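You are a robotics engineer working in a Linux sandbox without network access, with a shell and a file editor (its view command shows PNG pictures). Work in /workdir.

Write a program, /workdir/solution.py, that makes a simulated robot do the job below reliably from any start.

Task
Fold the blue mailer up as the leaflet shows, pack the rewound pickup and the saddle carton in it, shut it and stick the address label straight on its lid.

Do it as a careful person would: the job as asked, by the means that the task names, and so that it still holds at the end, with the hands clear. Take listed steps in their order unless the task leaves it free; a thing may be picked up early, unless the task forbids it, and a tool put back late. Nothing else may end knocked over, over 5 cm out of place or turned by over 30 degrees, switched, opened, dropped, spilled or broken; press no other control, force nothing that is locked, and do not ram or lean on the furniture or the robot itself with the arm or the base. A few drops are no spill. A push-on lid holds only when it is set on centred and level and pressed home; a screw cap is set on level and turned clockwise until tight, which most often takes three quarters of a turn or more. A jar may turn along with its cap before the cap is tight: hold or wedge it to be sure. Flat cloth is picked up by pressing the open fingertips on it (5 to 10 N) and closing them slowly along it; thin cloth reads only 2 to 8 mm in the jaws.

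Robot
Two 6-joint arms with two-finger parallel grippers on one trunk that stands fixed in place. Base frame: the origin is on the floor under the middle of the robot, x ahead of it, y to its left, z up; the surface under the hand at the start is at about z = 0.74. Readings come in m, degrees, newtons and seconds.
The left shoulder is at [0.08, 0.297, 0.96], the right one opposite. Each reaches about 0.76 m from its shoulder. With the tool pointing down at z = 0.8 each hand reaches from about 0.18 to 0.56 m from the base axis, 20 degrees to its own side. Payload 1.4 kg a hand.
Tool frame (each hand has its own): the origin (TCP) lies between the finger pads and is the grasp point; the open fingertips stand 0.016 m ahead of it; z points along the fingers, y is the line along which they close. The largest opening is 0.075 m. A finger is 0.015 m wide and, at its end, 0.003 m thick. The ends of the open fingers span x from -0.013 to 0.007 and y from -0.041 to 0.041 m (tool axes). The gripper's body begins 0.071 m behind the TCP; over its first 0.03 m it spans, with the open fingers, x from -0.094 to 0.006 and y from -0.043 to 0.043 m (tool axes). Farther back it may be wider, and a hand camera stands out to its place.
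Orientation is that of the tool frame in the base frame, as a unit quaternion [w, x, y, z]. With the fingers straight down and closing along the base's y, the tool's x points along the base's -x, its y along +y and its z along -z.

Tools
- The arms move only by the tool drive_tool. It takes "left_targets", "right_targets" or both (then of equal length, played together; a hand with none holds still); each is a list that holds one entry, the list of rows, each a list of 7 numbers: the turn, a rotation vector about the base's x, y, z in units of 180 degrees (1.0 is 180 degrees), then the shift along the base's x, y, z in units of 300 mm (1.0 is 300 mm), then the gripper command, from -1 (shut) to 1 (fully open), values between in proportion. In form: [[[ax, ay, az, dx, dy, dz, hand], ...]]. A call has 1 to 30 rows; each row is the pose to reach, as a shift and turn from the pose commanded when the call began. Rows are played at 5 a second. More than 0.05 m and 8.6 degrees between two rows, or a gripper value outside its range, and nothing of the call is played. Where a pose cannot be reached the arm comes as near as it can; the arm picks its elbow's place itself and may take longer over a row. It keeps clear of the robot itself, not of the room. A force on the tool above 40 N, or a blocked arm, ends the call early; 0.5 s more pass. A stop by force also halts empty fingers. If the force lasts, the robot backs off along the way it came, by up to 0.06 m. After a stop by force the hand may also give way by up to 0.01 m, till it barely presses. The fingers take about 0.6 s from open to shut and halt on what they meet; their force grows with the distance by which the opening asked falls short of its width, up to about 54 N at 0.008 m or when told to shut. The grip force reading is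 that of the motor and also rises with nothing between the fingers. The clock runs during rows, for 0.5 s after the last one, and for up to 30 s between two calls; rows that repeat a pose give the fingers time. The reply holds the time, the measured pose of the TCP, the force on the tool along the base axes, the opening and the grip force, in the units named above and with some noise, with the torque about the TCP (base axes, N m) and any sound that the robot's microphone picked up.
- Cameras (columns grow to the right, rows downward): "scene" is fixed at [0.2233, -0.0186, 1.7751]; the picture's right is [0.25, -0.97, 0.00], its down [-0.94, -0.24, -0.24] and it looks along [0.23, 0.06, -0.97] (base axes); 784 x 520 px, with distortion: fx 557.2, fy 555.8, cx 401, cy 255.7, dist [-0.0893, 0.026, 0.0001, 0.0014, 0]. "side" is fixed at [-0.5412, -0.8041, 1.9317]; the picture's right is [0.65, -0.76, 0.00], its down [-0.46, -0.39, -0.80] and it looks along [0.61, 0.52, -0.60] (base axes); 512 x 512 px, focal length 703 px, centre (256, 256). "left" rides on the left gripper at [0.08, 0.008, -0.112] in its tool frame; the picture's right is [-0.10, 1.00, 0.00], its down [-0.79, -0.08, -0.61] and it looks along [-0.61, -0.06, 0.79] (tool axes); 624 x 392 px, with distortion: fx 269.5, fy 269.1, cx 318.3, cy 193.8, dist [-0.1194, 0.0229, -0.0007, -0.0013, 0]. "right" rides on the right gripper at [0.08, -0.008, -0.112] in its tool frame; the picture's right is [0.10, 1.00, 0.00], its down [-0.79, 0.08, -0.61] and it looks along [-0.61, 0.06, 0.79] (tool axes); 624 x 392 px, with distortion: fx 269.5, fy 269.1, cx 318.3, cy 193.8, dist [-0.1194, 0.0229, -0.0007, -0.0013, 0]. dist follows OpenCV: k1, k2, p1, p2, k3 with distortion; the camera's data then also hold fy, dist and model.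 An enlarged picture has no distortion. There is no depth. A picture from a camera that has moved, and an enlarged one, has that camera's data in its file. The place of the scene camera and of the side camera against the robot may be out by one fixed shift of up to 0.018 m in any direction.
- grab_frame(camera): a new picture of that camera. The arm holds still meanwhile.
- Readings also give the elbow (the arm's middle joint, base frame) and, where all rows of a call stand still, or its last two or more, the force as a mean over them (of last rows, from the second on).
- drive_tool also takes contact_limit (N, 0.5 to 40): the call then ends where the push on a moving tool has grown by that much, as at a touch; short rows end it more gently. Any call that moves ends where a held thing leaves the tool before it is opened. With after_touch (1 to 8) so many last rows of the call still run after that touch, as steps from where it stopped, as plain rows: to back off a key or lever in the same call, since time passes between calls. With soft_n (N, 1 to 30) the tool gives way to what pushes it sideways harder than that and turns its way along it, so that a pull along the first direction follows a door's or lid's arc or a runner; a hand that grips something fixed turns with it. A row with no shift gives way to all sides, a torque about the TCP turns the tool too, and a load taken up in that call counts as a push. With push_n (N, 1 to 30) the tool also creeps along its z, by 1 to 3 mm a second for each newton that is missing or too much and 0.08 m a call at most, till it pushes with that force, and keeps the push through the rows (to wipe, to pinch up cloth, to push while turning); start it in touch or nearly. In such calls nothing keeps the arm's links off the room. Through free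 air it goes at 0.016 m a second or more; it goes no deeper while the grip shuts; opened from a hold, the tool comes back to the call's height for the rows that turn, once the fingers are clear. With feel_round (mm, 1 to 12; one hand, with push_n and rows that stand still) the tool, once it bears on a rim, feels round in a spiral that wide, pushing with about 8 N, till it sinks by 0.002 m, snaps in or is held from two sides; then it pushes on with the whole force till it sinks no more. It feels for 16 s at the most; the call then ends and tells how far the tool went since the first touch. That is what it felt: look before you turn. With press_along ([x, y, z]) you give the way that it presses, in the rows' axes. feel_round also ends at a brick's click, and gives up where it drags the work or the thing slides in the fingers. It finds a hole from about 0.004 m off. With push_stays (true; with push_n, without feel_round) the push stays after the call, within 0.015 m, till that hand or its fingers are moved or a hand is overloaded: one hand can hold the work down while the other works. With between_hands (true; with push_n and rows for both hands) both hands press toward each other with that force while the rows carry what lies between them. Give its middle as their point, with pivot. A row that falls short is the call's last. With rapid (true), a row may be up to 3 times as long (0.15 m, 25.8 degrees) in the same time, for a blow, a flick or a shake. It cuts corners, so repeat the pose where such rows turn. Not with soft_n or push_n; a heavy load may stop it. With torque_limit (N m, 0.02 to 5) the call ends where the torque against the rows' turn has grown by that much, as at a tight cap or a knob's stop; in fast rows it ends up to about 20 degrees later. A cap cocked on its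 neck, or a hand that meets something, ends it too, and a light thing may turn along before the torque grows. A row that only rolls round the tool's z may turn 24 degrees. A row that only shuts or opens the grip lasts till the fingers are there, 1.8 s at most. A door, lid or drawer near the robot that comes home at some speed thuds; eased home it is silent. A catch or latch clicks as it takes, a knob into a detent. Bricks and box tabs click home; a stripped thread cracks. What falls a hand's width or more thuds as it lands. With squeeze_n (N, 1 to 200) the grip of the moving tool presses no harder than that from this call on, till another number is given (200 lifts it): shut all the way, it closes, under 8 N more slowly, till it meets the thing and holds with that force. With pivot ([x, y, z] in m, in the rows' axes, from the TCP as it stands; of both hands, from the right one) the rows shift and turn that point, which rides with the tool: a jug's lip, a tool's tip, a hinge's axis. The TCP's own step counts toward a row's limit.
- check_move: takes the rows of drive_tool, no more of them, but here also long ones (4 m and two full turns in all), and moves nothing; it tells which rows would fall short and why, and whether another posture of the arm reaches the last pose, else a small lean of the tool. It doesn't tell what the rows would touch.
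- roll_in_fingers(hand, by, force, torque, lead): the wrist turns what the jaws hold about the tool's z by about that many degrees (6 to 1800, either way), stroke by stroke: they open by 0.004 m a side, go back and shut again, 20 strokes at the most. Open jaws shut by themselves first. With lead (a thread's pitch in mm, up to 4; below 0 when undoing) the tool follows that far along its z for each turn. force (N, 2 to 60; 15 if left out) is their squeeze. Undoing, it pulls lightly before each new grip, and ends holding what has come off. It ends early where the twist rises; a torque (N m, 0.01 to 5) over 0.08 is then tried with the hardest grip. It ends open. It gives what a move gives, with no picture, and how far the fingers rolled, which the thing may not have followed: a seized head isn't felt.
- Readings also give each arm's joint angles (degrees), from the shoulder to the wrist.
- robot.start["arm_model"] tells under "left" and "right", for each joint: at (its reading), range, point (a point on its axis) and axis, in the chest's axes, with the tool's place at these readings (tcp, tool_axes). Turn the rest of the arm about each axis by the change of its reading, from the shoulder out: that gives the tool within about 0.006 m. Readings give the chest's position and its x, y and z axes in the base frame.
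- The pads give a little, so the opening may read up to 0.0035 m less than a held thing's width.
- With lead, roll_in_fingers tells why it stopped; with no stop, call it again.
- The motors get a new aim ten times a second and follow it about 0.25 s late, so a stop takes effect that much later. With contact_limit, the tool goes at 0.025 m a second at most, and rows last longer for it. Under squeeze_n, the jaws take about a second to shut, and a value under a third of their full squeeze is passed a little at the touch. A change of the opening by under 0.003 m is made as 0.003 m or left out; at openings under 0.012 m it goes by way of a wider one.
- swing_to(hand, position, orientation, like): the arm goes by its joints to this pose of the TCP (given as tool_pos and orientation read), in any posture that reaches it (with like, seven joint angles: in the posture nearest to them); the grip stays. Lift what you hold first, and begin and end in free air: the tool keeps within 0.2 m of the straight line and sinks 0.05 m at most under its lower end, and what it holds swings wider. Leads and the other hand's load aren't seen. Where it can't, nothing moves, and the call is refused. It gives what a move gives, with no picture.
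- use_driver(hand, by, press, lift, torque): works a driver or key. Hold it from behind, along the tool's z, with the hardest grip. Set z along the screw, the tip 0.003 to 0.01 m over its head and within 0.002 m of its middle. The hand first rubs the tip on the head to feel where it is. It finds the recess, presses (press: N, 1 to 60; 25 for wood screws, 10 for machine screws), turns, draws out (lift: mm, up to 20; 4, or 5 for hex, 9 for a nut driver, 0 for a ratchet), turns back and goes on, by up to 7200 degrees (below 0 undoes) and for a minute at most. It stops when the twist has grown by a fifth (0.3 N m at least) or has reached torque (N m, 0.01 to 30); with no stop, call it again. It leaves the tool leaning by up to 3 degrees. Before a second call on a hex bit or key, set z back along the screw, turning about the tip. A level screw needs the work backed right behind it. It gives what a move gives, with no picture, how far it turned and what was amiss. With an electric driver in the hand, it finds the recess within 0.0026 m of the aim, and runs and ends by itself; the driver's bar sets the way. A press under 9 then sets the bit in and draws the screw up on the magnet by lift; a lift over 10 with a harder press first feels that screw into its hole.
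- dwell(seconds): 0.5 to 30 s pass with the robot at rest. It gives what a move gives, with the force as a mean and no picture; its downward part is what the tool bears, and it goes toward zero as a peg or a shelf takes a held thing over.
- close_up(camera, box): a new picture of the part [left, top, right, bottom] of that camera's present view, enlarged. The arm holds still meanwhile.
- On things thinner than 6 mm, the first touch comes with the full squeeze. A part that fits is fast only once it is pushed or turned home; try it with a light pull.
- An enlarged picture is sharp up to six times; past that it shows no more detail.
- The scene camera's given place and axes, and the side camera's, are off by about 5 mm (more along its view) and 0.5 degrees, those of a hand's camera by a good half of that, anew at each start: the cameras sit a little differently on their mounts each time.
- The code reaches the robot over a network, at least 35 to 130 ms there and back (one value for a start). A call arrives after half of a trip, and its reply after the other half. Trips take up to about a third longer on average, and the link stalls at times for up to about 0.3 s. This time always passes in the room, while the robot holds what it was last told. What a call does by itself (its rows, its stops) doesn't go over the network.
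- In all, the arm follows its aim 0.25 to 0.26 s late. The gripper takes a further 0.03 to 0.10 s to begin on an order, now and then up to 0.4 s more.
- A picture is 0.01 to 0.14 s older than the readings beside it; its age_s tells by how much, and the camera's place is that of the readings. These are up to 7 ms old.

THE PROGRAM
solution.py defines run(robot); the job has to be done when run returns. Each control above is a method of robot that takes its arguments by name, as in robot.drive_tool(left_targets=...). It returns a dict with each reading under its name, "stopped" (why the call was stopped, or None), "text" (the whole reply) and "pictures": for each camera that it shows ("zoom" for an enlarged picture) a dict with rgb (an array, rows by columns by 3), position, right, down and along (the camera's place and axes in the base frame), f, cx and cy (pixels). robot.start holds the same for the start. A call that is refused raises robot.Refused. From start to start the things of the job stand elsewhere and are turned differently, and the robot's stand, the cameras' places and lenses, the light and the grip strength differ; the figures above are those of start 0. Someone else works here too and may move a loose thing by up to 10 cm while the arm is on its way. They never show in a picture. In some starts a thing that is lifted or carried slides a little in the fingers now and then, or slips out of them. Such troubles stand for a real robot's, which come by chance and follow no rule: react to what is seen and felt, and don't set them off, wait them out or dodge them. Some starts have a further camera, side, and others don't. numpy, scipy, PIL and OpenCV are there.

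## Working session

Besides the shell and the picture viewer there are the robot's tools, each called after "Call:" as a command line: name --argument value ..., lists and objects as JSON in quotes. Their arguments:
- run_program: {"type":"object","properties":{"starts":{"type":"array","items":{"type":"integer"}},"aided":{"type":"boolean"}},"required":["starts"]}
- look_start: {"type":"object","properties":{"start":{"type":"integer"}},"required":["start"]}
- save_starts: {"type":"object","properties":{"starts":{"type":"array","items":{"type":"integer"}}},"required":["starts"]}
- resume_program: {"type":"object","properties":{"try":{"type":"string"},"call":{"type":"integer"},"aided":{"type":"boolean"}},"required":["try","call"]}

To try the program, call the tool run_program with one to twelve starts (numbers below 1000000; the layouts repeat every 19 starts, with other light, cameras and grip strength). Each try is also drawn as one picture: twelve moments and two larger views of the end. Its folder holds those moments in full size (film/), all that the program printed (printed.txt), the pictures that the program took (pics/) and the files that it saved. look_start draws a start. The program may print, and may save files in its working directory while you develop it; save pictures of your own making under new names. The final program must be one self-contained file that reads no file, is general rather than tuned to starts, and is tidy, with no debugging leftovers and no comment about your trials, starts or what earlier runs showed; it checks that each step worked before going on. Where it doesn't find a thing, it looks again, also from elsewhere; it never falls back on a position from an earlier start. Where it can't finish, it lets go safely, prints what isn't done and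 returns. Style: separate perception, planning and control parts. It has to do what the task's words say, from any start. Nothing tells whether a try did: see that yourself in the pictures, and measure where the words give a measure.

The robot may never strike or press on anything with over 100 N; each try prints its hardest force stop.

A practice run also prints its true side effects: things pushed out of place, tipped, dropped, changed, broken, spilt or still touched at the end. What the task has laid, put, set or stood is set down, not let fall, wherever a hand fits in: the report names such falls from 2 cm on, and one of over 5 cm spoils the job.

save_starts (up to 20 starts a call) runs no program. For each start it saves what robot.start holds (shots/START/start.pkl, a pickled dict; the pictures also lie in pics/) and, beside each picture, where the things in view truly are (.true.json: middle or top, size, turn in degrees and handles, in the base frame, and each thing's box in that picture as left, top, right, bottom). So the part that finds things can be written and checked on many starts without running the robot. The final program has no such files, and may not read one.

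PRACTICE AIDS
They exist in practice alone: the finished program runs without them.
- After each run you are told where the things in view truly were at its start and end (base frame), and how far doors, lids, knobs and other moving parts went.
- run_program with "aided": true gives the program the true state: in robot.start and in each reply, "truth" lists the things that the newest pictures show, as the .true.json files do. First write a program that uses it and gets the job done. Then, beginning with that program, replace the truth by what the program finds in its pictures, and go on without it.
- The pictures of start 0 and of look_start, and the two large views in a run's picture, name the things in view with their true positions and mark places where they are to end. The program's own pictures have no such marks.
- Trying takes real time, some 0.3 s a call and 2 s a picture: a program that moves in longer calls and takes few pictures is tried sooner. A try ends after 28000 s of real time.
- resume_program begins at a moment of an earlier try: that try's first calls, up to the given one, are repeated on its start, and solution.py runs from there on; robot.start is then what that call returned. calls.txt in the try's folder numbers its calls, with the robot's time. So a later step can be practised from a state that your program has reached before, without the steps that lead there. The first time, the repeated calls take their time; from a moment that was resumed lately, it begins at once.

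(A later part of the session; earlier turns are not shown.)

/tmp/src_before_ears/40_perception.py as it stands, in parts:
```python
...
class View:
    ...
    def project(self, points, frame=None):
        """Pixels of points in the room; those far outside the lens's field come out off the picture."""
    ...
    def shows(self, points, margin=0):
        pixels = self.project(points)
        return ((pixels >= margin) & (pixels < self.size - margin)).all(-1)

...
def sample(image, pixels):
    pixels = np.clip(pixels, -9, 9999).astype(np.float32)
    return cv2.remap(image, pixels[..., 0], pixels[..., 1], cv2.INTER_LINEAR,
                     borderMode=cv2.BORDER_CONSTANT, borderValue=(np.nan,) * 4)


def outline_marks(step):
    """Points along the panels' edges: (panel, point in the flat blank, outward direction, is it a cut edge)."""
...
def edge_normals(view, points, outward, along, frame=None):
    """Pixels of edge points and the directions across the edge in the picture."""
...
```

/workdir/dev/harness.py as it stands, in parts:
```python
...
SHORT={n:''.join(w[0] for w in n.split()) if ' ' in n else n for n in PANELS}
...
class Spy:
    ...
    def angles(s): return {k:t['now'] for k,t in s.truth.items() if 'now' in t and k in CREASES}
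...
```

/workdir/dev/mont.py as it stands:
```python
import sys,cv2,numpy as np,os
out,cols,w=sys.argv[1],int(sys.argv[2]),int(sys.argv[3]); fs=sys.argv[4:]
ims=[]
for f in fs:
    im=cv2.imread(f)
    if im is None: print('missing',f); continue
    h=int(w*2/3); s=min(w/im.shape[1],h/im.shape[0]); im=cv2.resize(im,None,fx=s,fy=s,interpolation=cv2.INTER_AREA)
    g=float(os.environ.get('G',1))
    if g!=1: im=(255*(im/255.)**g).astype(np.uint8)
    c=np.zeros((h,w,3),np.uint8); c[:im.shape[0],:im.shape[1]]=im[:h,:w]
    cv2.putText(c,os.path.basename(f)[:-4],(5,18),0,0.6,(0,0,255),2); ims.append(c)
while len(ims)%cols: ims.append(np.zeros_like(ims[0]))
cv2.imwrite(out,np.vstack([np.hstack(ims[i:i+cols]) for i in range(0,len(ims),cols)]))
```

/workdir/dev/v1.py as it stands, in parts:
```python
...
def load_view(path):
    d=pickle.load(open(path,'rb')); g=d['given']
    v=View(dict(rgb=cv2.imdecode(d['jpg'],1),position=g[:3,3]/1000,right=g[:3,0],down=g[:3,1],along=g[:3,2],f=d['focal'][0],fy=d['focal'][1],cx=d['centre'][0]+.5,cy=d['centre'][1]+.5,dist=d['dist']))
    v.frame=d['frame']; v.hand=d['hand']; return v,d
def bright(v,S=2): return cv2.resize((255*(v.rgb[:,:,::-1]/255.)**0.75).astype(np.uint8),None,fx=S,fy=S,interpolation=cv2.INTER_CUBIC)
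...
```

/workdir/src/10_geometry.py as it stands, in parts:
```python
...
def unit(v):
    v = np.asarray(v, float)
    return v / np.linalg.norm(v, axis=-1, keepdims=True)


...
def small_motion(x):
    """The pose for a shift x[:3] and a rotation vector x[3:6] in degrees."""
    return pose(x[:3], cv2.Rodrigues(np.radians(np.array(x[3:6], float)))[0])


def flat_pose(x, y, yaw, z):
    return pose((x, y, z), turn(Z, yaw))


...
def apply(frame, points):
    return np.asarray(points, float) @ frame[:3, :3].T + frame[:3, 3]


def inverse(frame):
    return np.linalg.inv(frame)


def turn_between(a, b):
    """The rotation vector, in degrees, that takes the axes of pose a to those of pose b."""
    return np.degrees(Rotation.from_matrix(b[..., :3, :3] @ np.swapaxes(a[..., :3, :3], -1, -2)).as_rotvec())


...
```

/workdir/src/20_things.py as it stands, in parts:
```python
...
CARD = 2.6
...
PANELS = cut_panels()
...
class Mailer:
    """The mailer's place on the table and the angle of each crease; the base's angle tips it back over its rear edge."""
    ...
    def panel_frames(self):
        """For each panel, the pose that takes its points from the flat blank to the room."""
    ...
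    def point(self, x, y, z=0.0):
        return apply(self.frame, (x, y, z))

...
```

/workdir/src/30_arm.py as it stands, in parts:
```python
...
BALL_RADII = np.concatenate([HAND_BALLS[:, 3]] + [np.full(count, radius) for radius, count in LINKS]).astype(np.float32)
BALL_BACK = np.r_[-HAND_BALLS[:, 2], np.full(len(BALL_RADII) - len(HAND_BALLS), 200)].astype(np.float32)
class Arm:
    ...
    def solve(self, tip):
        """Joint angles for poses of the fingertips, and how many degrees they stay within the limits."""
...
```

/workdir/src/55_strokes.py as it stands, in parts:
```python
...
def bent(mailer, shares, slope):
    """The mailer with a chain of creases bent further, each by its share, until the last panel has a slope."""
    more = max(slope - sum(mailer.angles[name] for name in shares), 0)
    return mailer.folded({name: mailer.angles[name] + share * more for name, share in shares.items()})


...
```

View /tmp/m.png

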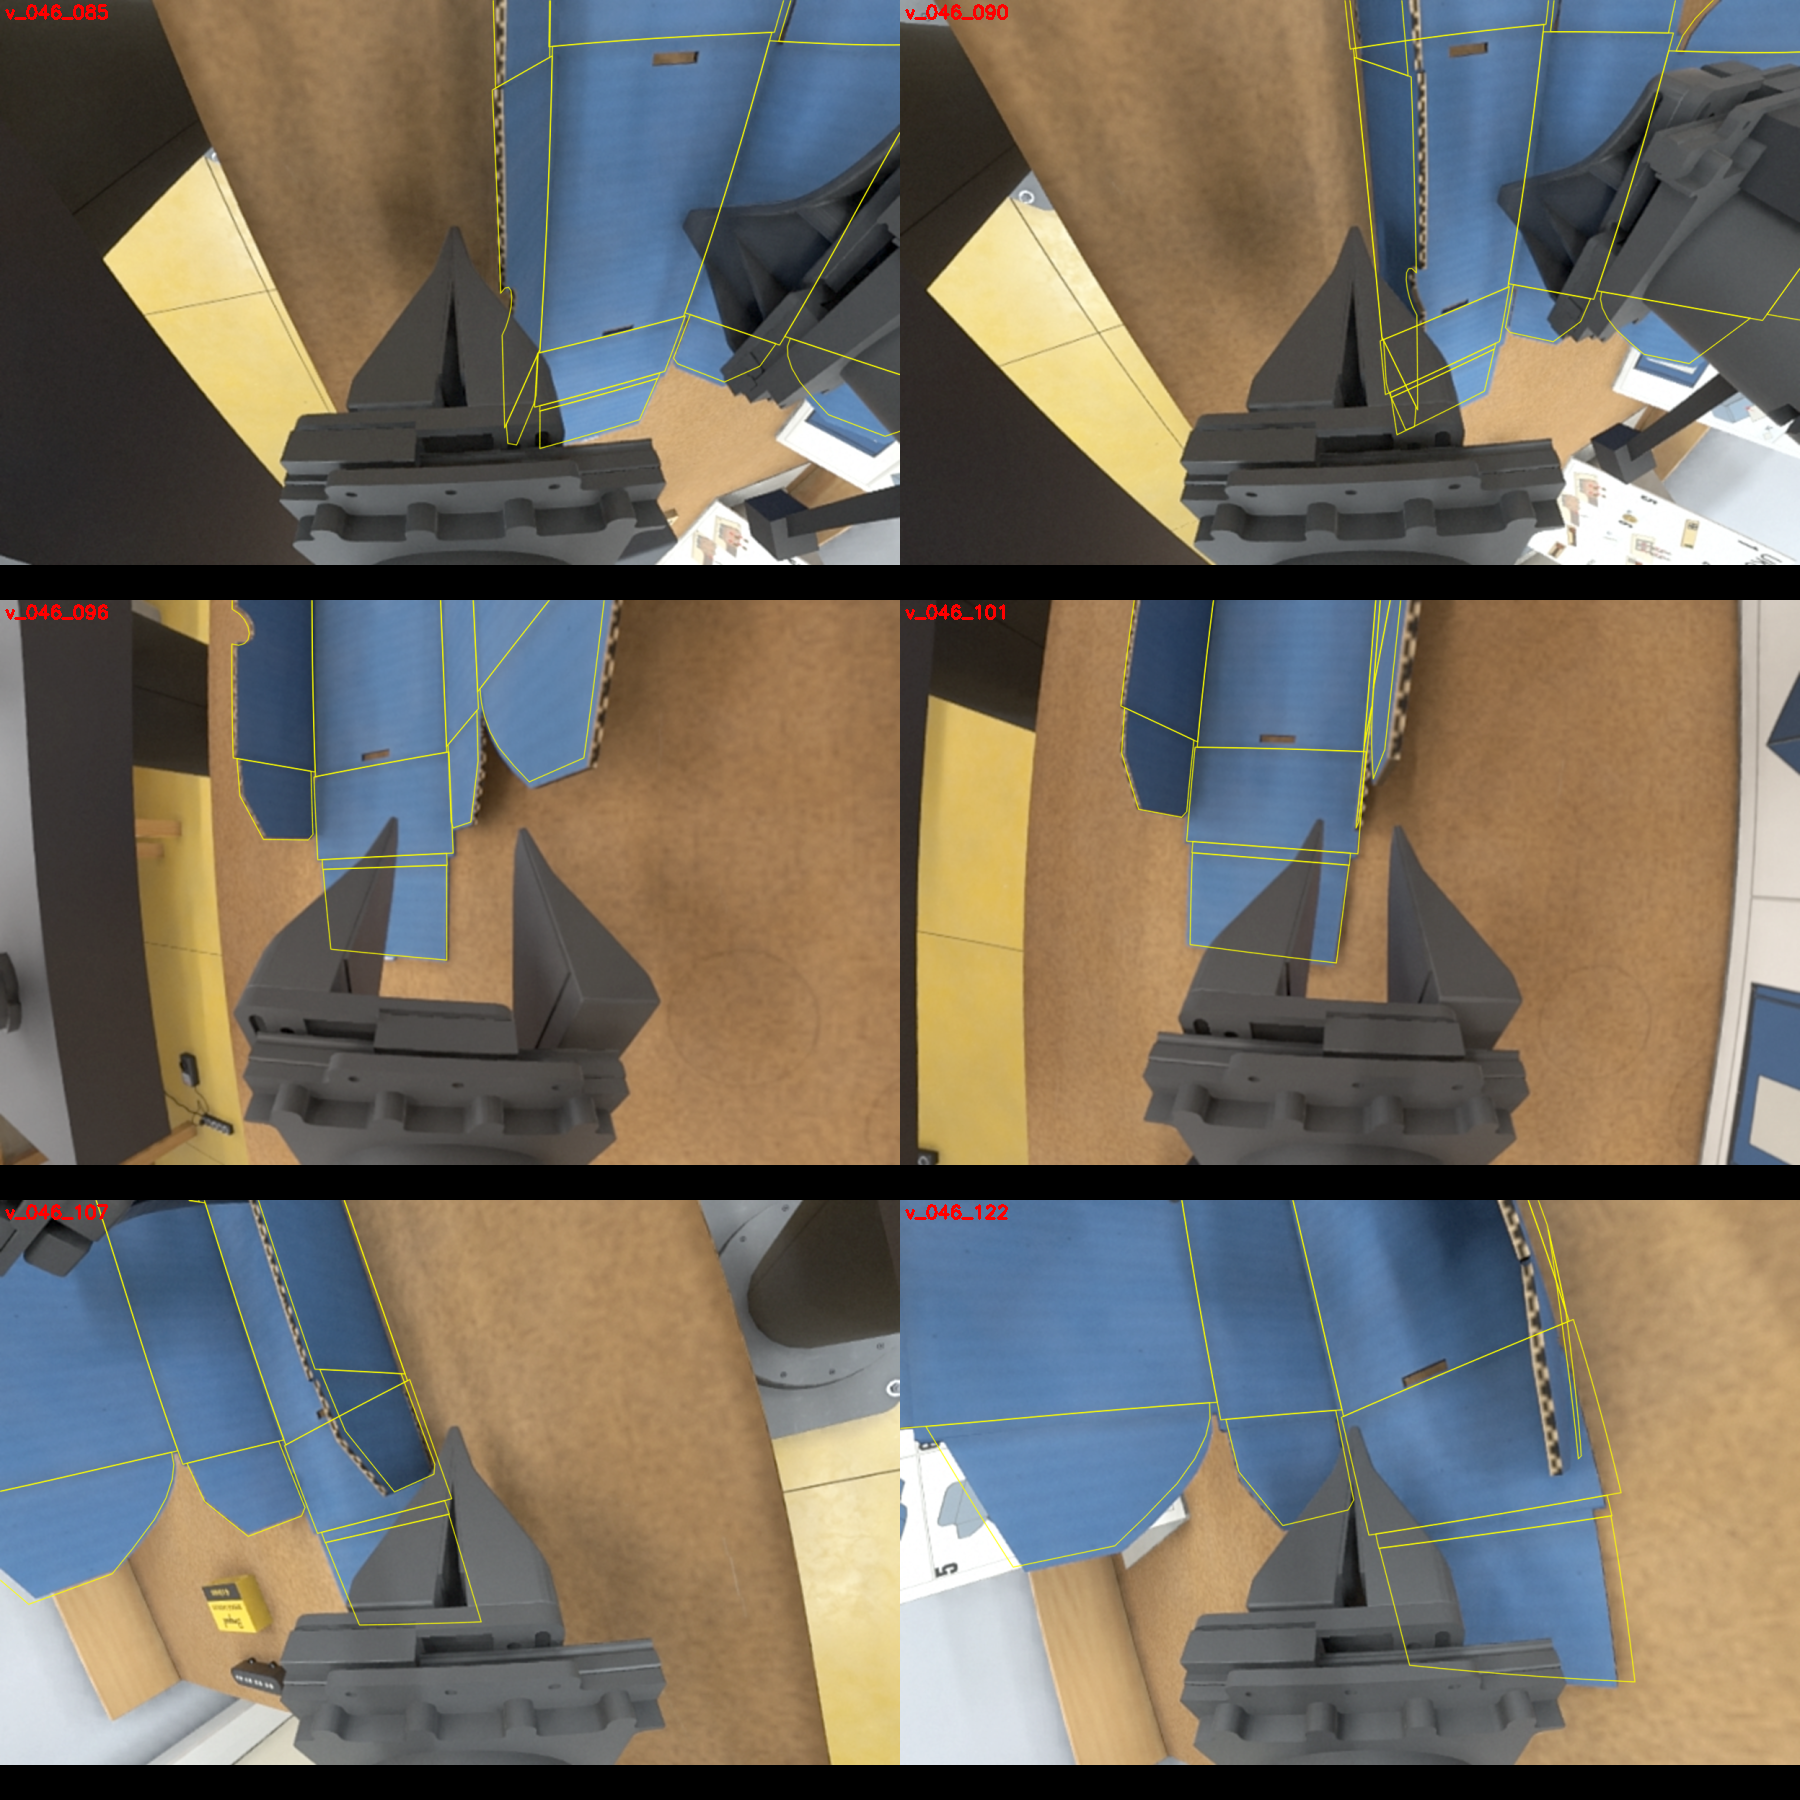

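```bash
cd /workdir && cat > src/45_tracking.py <<'EOF'


# ======================================================================================
# Perception: the mailer as it is being folded
# ======================================================================================

NAMES = list(PANELS)
MARK_PANEL, MARK_POINT, MARK_OUTWARD, MARK_CUT = (np.array(column) for column in zip(
    *((NAMES.index(name), *rest) for name, *rest in outline_marks(4))))
MARK_FLUTED = MARK_CUT & (np.abs(MARK_OUTWARD[:, 1]) > 0.5)


def carries(crease, name):
    """Whether a panel moves when a crease is bent."""
    return name is not None and (name == crease or carries(crease, PANELS[name].parent))


MARK_MOVED_BY = np.array([[carries(crease, name) for crease in NAMES] for name in NAMES])[MARK_PANEL]


def card_depths(mailer, eye, rays):
    """How far each ray from an eye goes before it meets the card."""
    depths = np.full(len(rays), np.inf)
    for name, frame in mailer.panel_frames().items():
        start, ways = apply(inverse(frame), eye), rays @ frame[:3, :3]
        far = (CARD / 2 - start[2]) / (ways[:, 2] + 1e-9)
        inside = ((start[:2] + far[:, None] * ways[:, :2]) @ PANELS[name].normals.T < PANELS[name].limits).all(1)
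        depths = np.where(inside & (far > 0), np.minimum(depths, far), depths)
    return depths


def hidden_by(spheres, eye, rays, depths):
    """Which rays pass through one of the spheres (x, y, z, radius) before they end."""
    along = rays @ (spheres[:, :3] - eye).T
    beside = ((spheres[:, :3] - eye) ** 2).sum(1) - along ** 2
    return ((beside < (spheres[:, 3] + 0.012 * along) ** 2) & (along > 1.2 * spheres[:, 3]) & (along < depths[:, None] + spheres[:, 3])).any(1)


class Edges:
    """The mailer's edges that a camera should see, and the evidence for each to either side of it in the picture."""

    def __init__(self, view, mailer, spheres, reach, chosen=True):
        eye, marks = view.frame[:3, 3], np.flatnonzero(chosen & np.ones(len(MARK_CUT), bool))
        frames = np.array(list(mailer.panel_frames().values()))[MARK_PANEL[marks]]
        middle = (frames[:, :3, :3] @ MARK_POINT[marks, :, None])[..., 0] + frames[:, :3, 3]
        outward, up = (frames[:, :3, :3] @ MARK_OUTWARD[marks, :, None])[..., 0], frames[:, :3, 2]
        facing = np.sign(((eye - middle) * up).sum(1))[:, None] * up
        rim = (unit(eye - middle) * outward).sum(1)
        points = middle + facing * np.where(MARK_CUT[marks] & ~MARK_FLUTED[marks] & (rim > 0), -CARD / 2, CARD / 2)[:, None]
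        pixels, normals = edge_normals(view, points, outward - 0.02 * facing, np.cross(outward, up))
        depths, rays = np.linalg.norm(points - eye, axis=1), unit(points - eye)
        seen = view.shows(points, 4) & (rays @ view.frame[:3, 2] > 0.45) & (card_depths(mailer, eye, rays) > depths - 6)
        seen &= (np.abs((rays * up).sum(1)) > 0.06) & ~hidden_by(spheres, eye, rays, depths)
        bare = np.isinf(card_depths(mailer, eye, view.rays(pixels + 3 * normals)))
        stark = bare | (MARK_FLUTED[marks] & (rim * CARD * view.focal[0] / depths > 2))
        neighbours = np.array([mailer.angles[name] for name in NAMES])[MARK_PANEL[marks]]
        on_own_crease = (MARK_OUTWARD[marks] * np.array([PANELS[name].outward for name in NAMES])[MARK_PANEL[marks]]).sum(1) < -0.9
        seen &= stark | MARK_CUT[marks] | (on_own_crease & (neighbours > 20))
        self.marks, self.points, self.pixels, self.normals, self.stark = (a[seen] for a in (marks, points, pixels, normals, stark))
        self.offsets = np.arange(-int(reach), int(reach) + 0.1, 0.5)
        self.evidence = np.zeros((len(self.marks), len(self.offsets)))
        if len(self.marks):
            places = self.pixels[:, None] + self.normals[:, None] * np.arange(-int(reach) - 1.5, int(reach) + 1.6, 0.5)[:, None]
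            blue, shade = sample(view.blue, places), np.log(sample(view.smooth, places)[..., 2])
            (inside, outside), step = (blue[:, :-6], blue[:, 6:]), np.abs(shade[:, :-6] - shade[:, 6:])
            self.evidence = np.nan_to_num((inside > 0.12) * np.where(
                self.stark[:, None], np.clip((inside - outside) / 0.4 - 0.15, 0, 1.5) * (outside < 0.25),
                np.clip(step / 0.25 - 0.2, 0, 0.6) * (outside > 0.12))) ** 2

    def matches(self, width):
        """For each edge point, the likeliest offset of its picture within a width, and the trust in that."""
        weights = self.evidence * np.exp(-0.5 * (self.offsets / width) ** 2)
        total = weights.sum(1)
        return weights @ self.offsets / (total + 1e-9), total / (total + 0.7)

    def support(self, width):
        """How much speaks for these edges, less what their absence speaks against them."""
        return (self.matches(width)[1] - np.where(self.stark, 0.35, 0.1)).sum()


def track_mailer(view, mailer, spheres, doubts, shift=8.0):
    """Fit the mailer's pose, as this camera has it, and its creases to a picture; gives the mailer and how well it fits.

    The doubts tell by how many degrees each crease may be off, the shift by how far the whole may be."""
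    spread = np.r_[shift, shift, 3, 1, 1, shift / 3, [doubts[name] for name in NAMES]]
    distance = np.linalg.norm(mailer.point(0, 0, 20) - view.frame[:3, 3])
    guess, x = mailer, np.zeros(len(spread))
    for width in np.geomspace(max(1.2 * shift * view.focal[0] / distance, 3), 1.5, 14):
        edges = Edges(view, mailer, spheres, 2.5 * width + 1)
        offsets, trust = edges.matches(width)
        slopes = np.stack([((view.project(edges.points + way) - edges.pixels) * edges.normals).sum(1) for way in np.eye(3)], 1)
        frames = [guess.frame] * 3 + list(mailer.panel_frames().values())
        hinges = [(np.zeros(3), way) for way in np.eye(3)] + [(panel.hinge, panel.axis) for panel in PANELS.values()]
        turns = np.stack([(np.cross(frame[:3, :3] @ axis, edges.points - apply(frame, hinge)) * slopes).sum(1)
                          for frame, (hinge, axis) in zip(frames, hinges)], 1)
        turns[:, 3:] *= MARK_MOVED_BY[edges.marks]
        jacobian = np.c_[slopes @ guess.frame[:3, :3], np.radians(turns)]
        weighted = jacobian.T * trust / (2 + width) ** 2
        information = weighted @ jacobian + np.diag(spread ** -2.0)
        x += np.linalg.solve(information, weighted @ offsets - x / spread ** 2)
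        mailer = Mailer(guess.frame @ small_motion(x), {name: guess.angles[name] + more for name, more in zip(NAMES, x[6:])})
    return mailer, edges, np.sqrt(np.diag(np.linalg.inv(information)))
EOF
cat > dev/v2.py <<'EOF'
exec(open('/workdir/dev/v1.py').read().split("if __name__")[0])
def spheres(d): return np.concatenate([np.c_[b,BALL_RADII][BALL_BACK!=138] for b in d['balls']])
def doubts(m): return {n:(0.01 if n=='base' and m.angles[n]==0 else 10 if m.angles[n]>8 else 4) for n in PANELS}
def draw(v,m,e,name):
    im=bright(v); o,t=e.matches(1.5)
    for p,n,tt,st in zip(e.pixels,e.normals,t,e.stark):
        cv2.circle(im,tuple((((p+.5)*2-.5)*16).astype(int)),32,((0,255,0) if st else (255,255,0)) if tt>.3 else ((0,0,255) if st else (255,0,255)),-1,cv2.LINE_AA,4)
    cv2.imwrite(name,im)
if __name__=='__main__':
  rng=np.random.default_rng(0)
  for f in sys.argv[1:]:
    v,d=load_view(f); m0=Mailer(d['truth'],d['angles']); t=time.time()
    m,e,sd=track_mailer(v,m0,spheres(d),doubts(m0)); D=inverse(m0.frame)@m.frame
    draw(v,m,e,f'/tmp/v_{f.split("/")[1][:3]}_{f[-7:-4]}.png')
    o=f'{f[5:8]}/{f[-7:-4]} {time.time()-t:.2f}s n{len(e.marks)} q{(e.matches(1.5)[1][e.stark]>.3).mean():.2f} d{D[:3,3]} r{turn_between(np.eye(4),D)} '
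    o+=' '.join(f'{SHORT[n]}{m.angles[n]-m0.angles[n]:+.0f}({s:.0f})' for n,s in zip(NAMES,sd[6:]) if n in d['fresh'] and abs(m.angles[n]-m0.angles[n])>2)
    bad=0
    for k in range(8):
        g=Mailer(m.frame@flat_pose(*rng.normal(0,5,2),rng.normal(0,1.5),0),{n:a+rng.normal(0,doubts(m0)[n]*.6) for n,a in m0.angles.items()})
        m2,e2,_=track_mailer(v,g,spheres(d),doubts(m0)); bad+=np.linalg.norm((m2.frame-m.frame)[:3,3])>2.5
    print(o,'bad',bad)
EOF
rm -f /tmp/v_*; python3 dev/v2.py runs/04[56]_start3/views/*.pkl && G=1 python3 dev/mont.py /tmp/m.png 2 900 /tmp/v_046_{085,090,096,101,107,122}.png
```

```text
045/051 0.15s n140 q0.88 d[ 0.5  1.3 -1.2] r[-0.2  0.1 -0.3]  bad 0
045/055 0.13s n147 q0.93 d[ 0.3  3.1 -1.1] r[-0.2  0.1 -0.2]  bad 0
045/061 0.12s n184 q0.93 d[ 0.9  2.  -2.3] r[-0.3  0.4 -0.3]  bad 0
045/067 0.12s n146 q0.70 d[-1.   4.2  0.3] r[-0.1 -0.1 -0.8] front-4(2) lo-3(2) bad 6
045/071 0.12s n139 q0.94 d[ 0.3  2.8 -1.3] r[-0.3  0.1 -0.7]  bad 0
045/075 0.12s n198 q0.86 d[-1.8  1.2 -0.6] r[-0.1 -0.2 -0.5]  bad 0
045/077 0.12s n328 q0.75 d[0.7 1.9 0.1] r[ 0.   0.  -0.5]  bad 0
045/081 0.12s n212 q0.88 d[ 1.   3.3 -0.6] r[ 0.   0.  -0.9] back+2(3) lo-3(2) bad 0
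046/085 0.10s n139 q0.95 d[ 2.1  2.2 -0.6] r[-0.2 -0.  -0.8] back+5(3) bad 5
046/090 0.11s n143 q0.97 d[-0.3  2.8  1. ] r[ 0.2 -0.1 -0.6]  bad 0
046/096 0.10s n159 q0.96 d[-0.1  3.5  0.4] r[-0.3  0.1 -0.9]  bad 0
046/101 0.10s n108 q0.93 d[-0.5  0.8 -0.4] r[ 0.2 -0.7 -0.2]  bad 0
046/107 0.11s n183 q0.98 d[ 0.2  4.2 -2.3] r[-0.2 -0.3 -1.1]  bad 0
046/112 0.12s n162 q0.96 d[-1.   7.  -1.6] r[-0.1 -0.2 -0.5]  bad 0
046/117 0.10s n104 q0.95 d[-1.7  2.6 -1.6] r[ 0.1 -0.  -0.5] lw+2(3) bad 0
046/122 0.12s n127 q0.99 d[-2.4  5.  -2.4] r[-0.5 -0.2 -0.2]  bad 0
046/128 0.11s n176 q0.91 d[-1.8  0.1 -0.3] r[0.1 0.3 0.1]  bad 0
046/133 0.10s n176 q0.96 d[-0.   0.8 -0.7] r[ 0.   0.1 -0.2]  bad 0
046/135 0.09s n135 q0.97 d[-2.1  0.6 -0.1] r[-0.1 -0.2 -0.1]  bad 0
046/140 0.12s n189 q0.94 d[-0.5  0.6 -0.2] r[-0.1  0.1 -0.3]  bad 0
```

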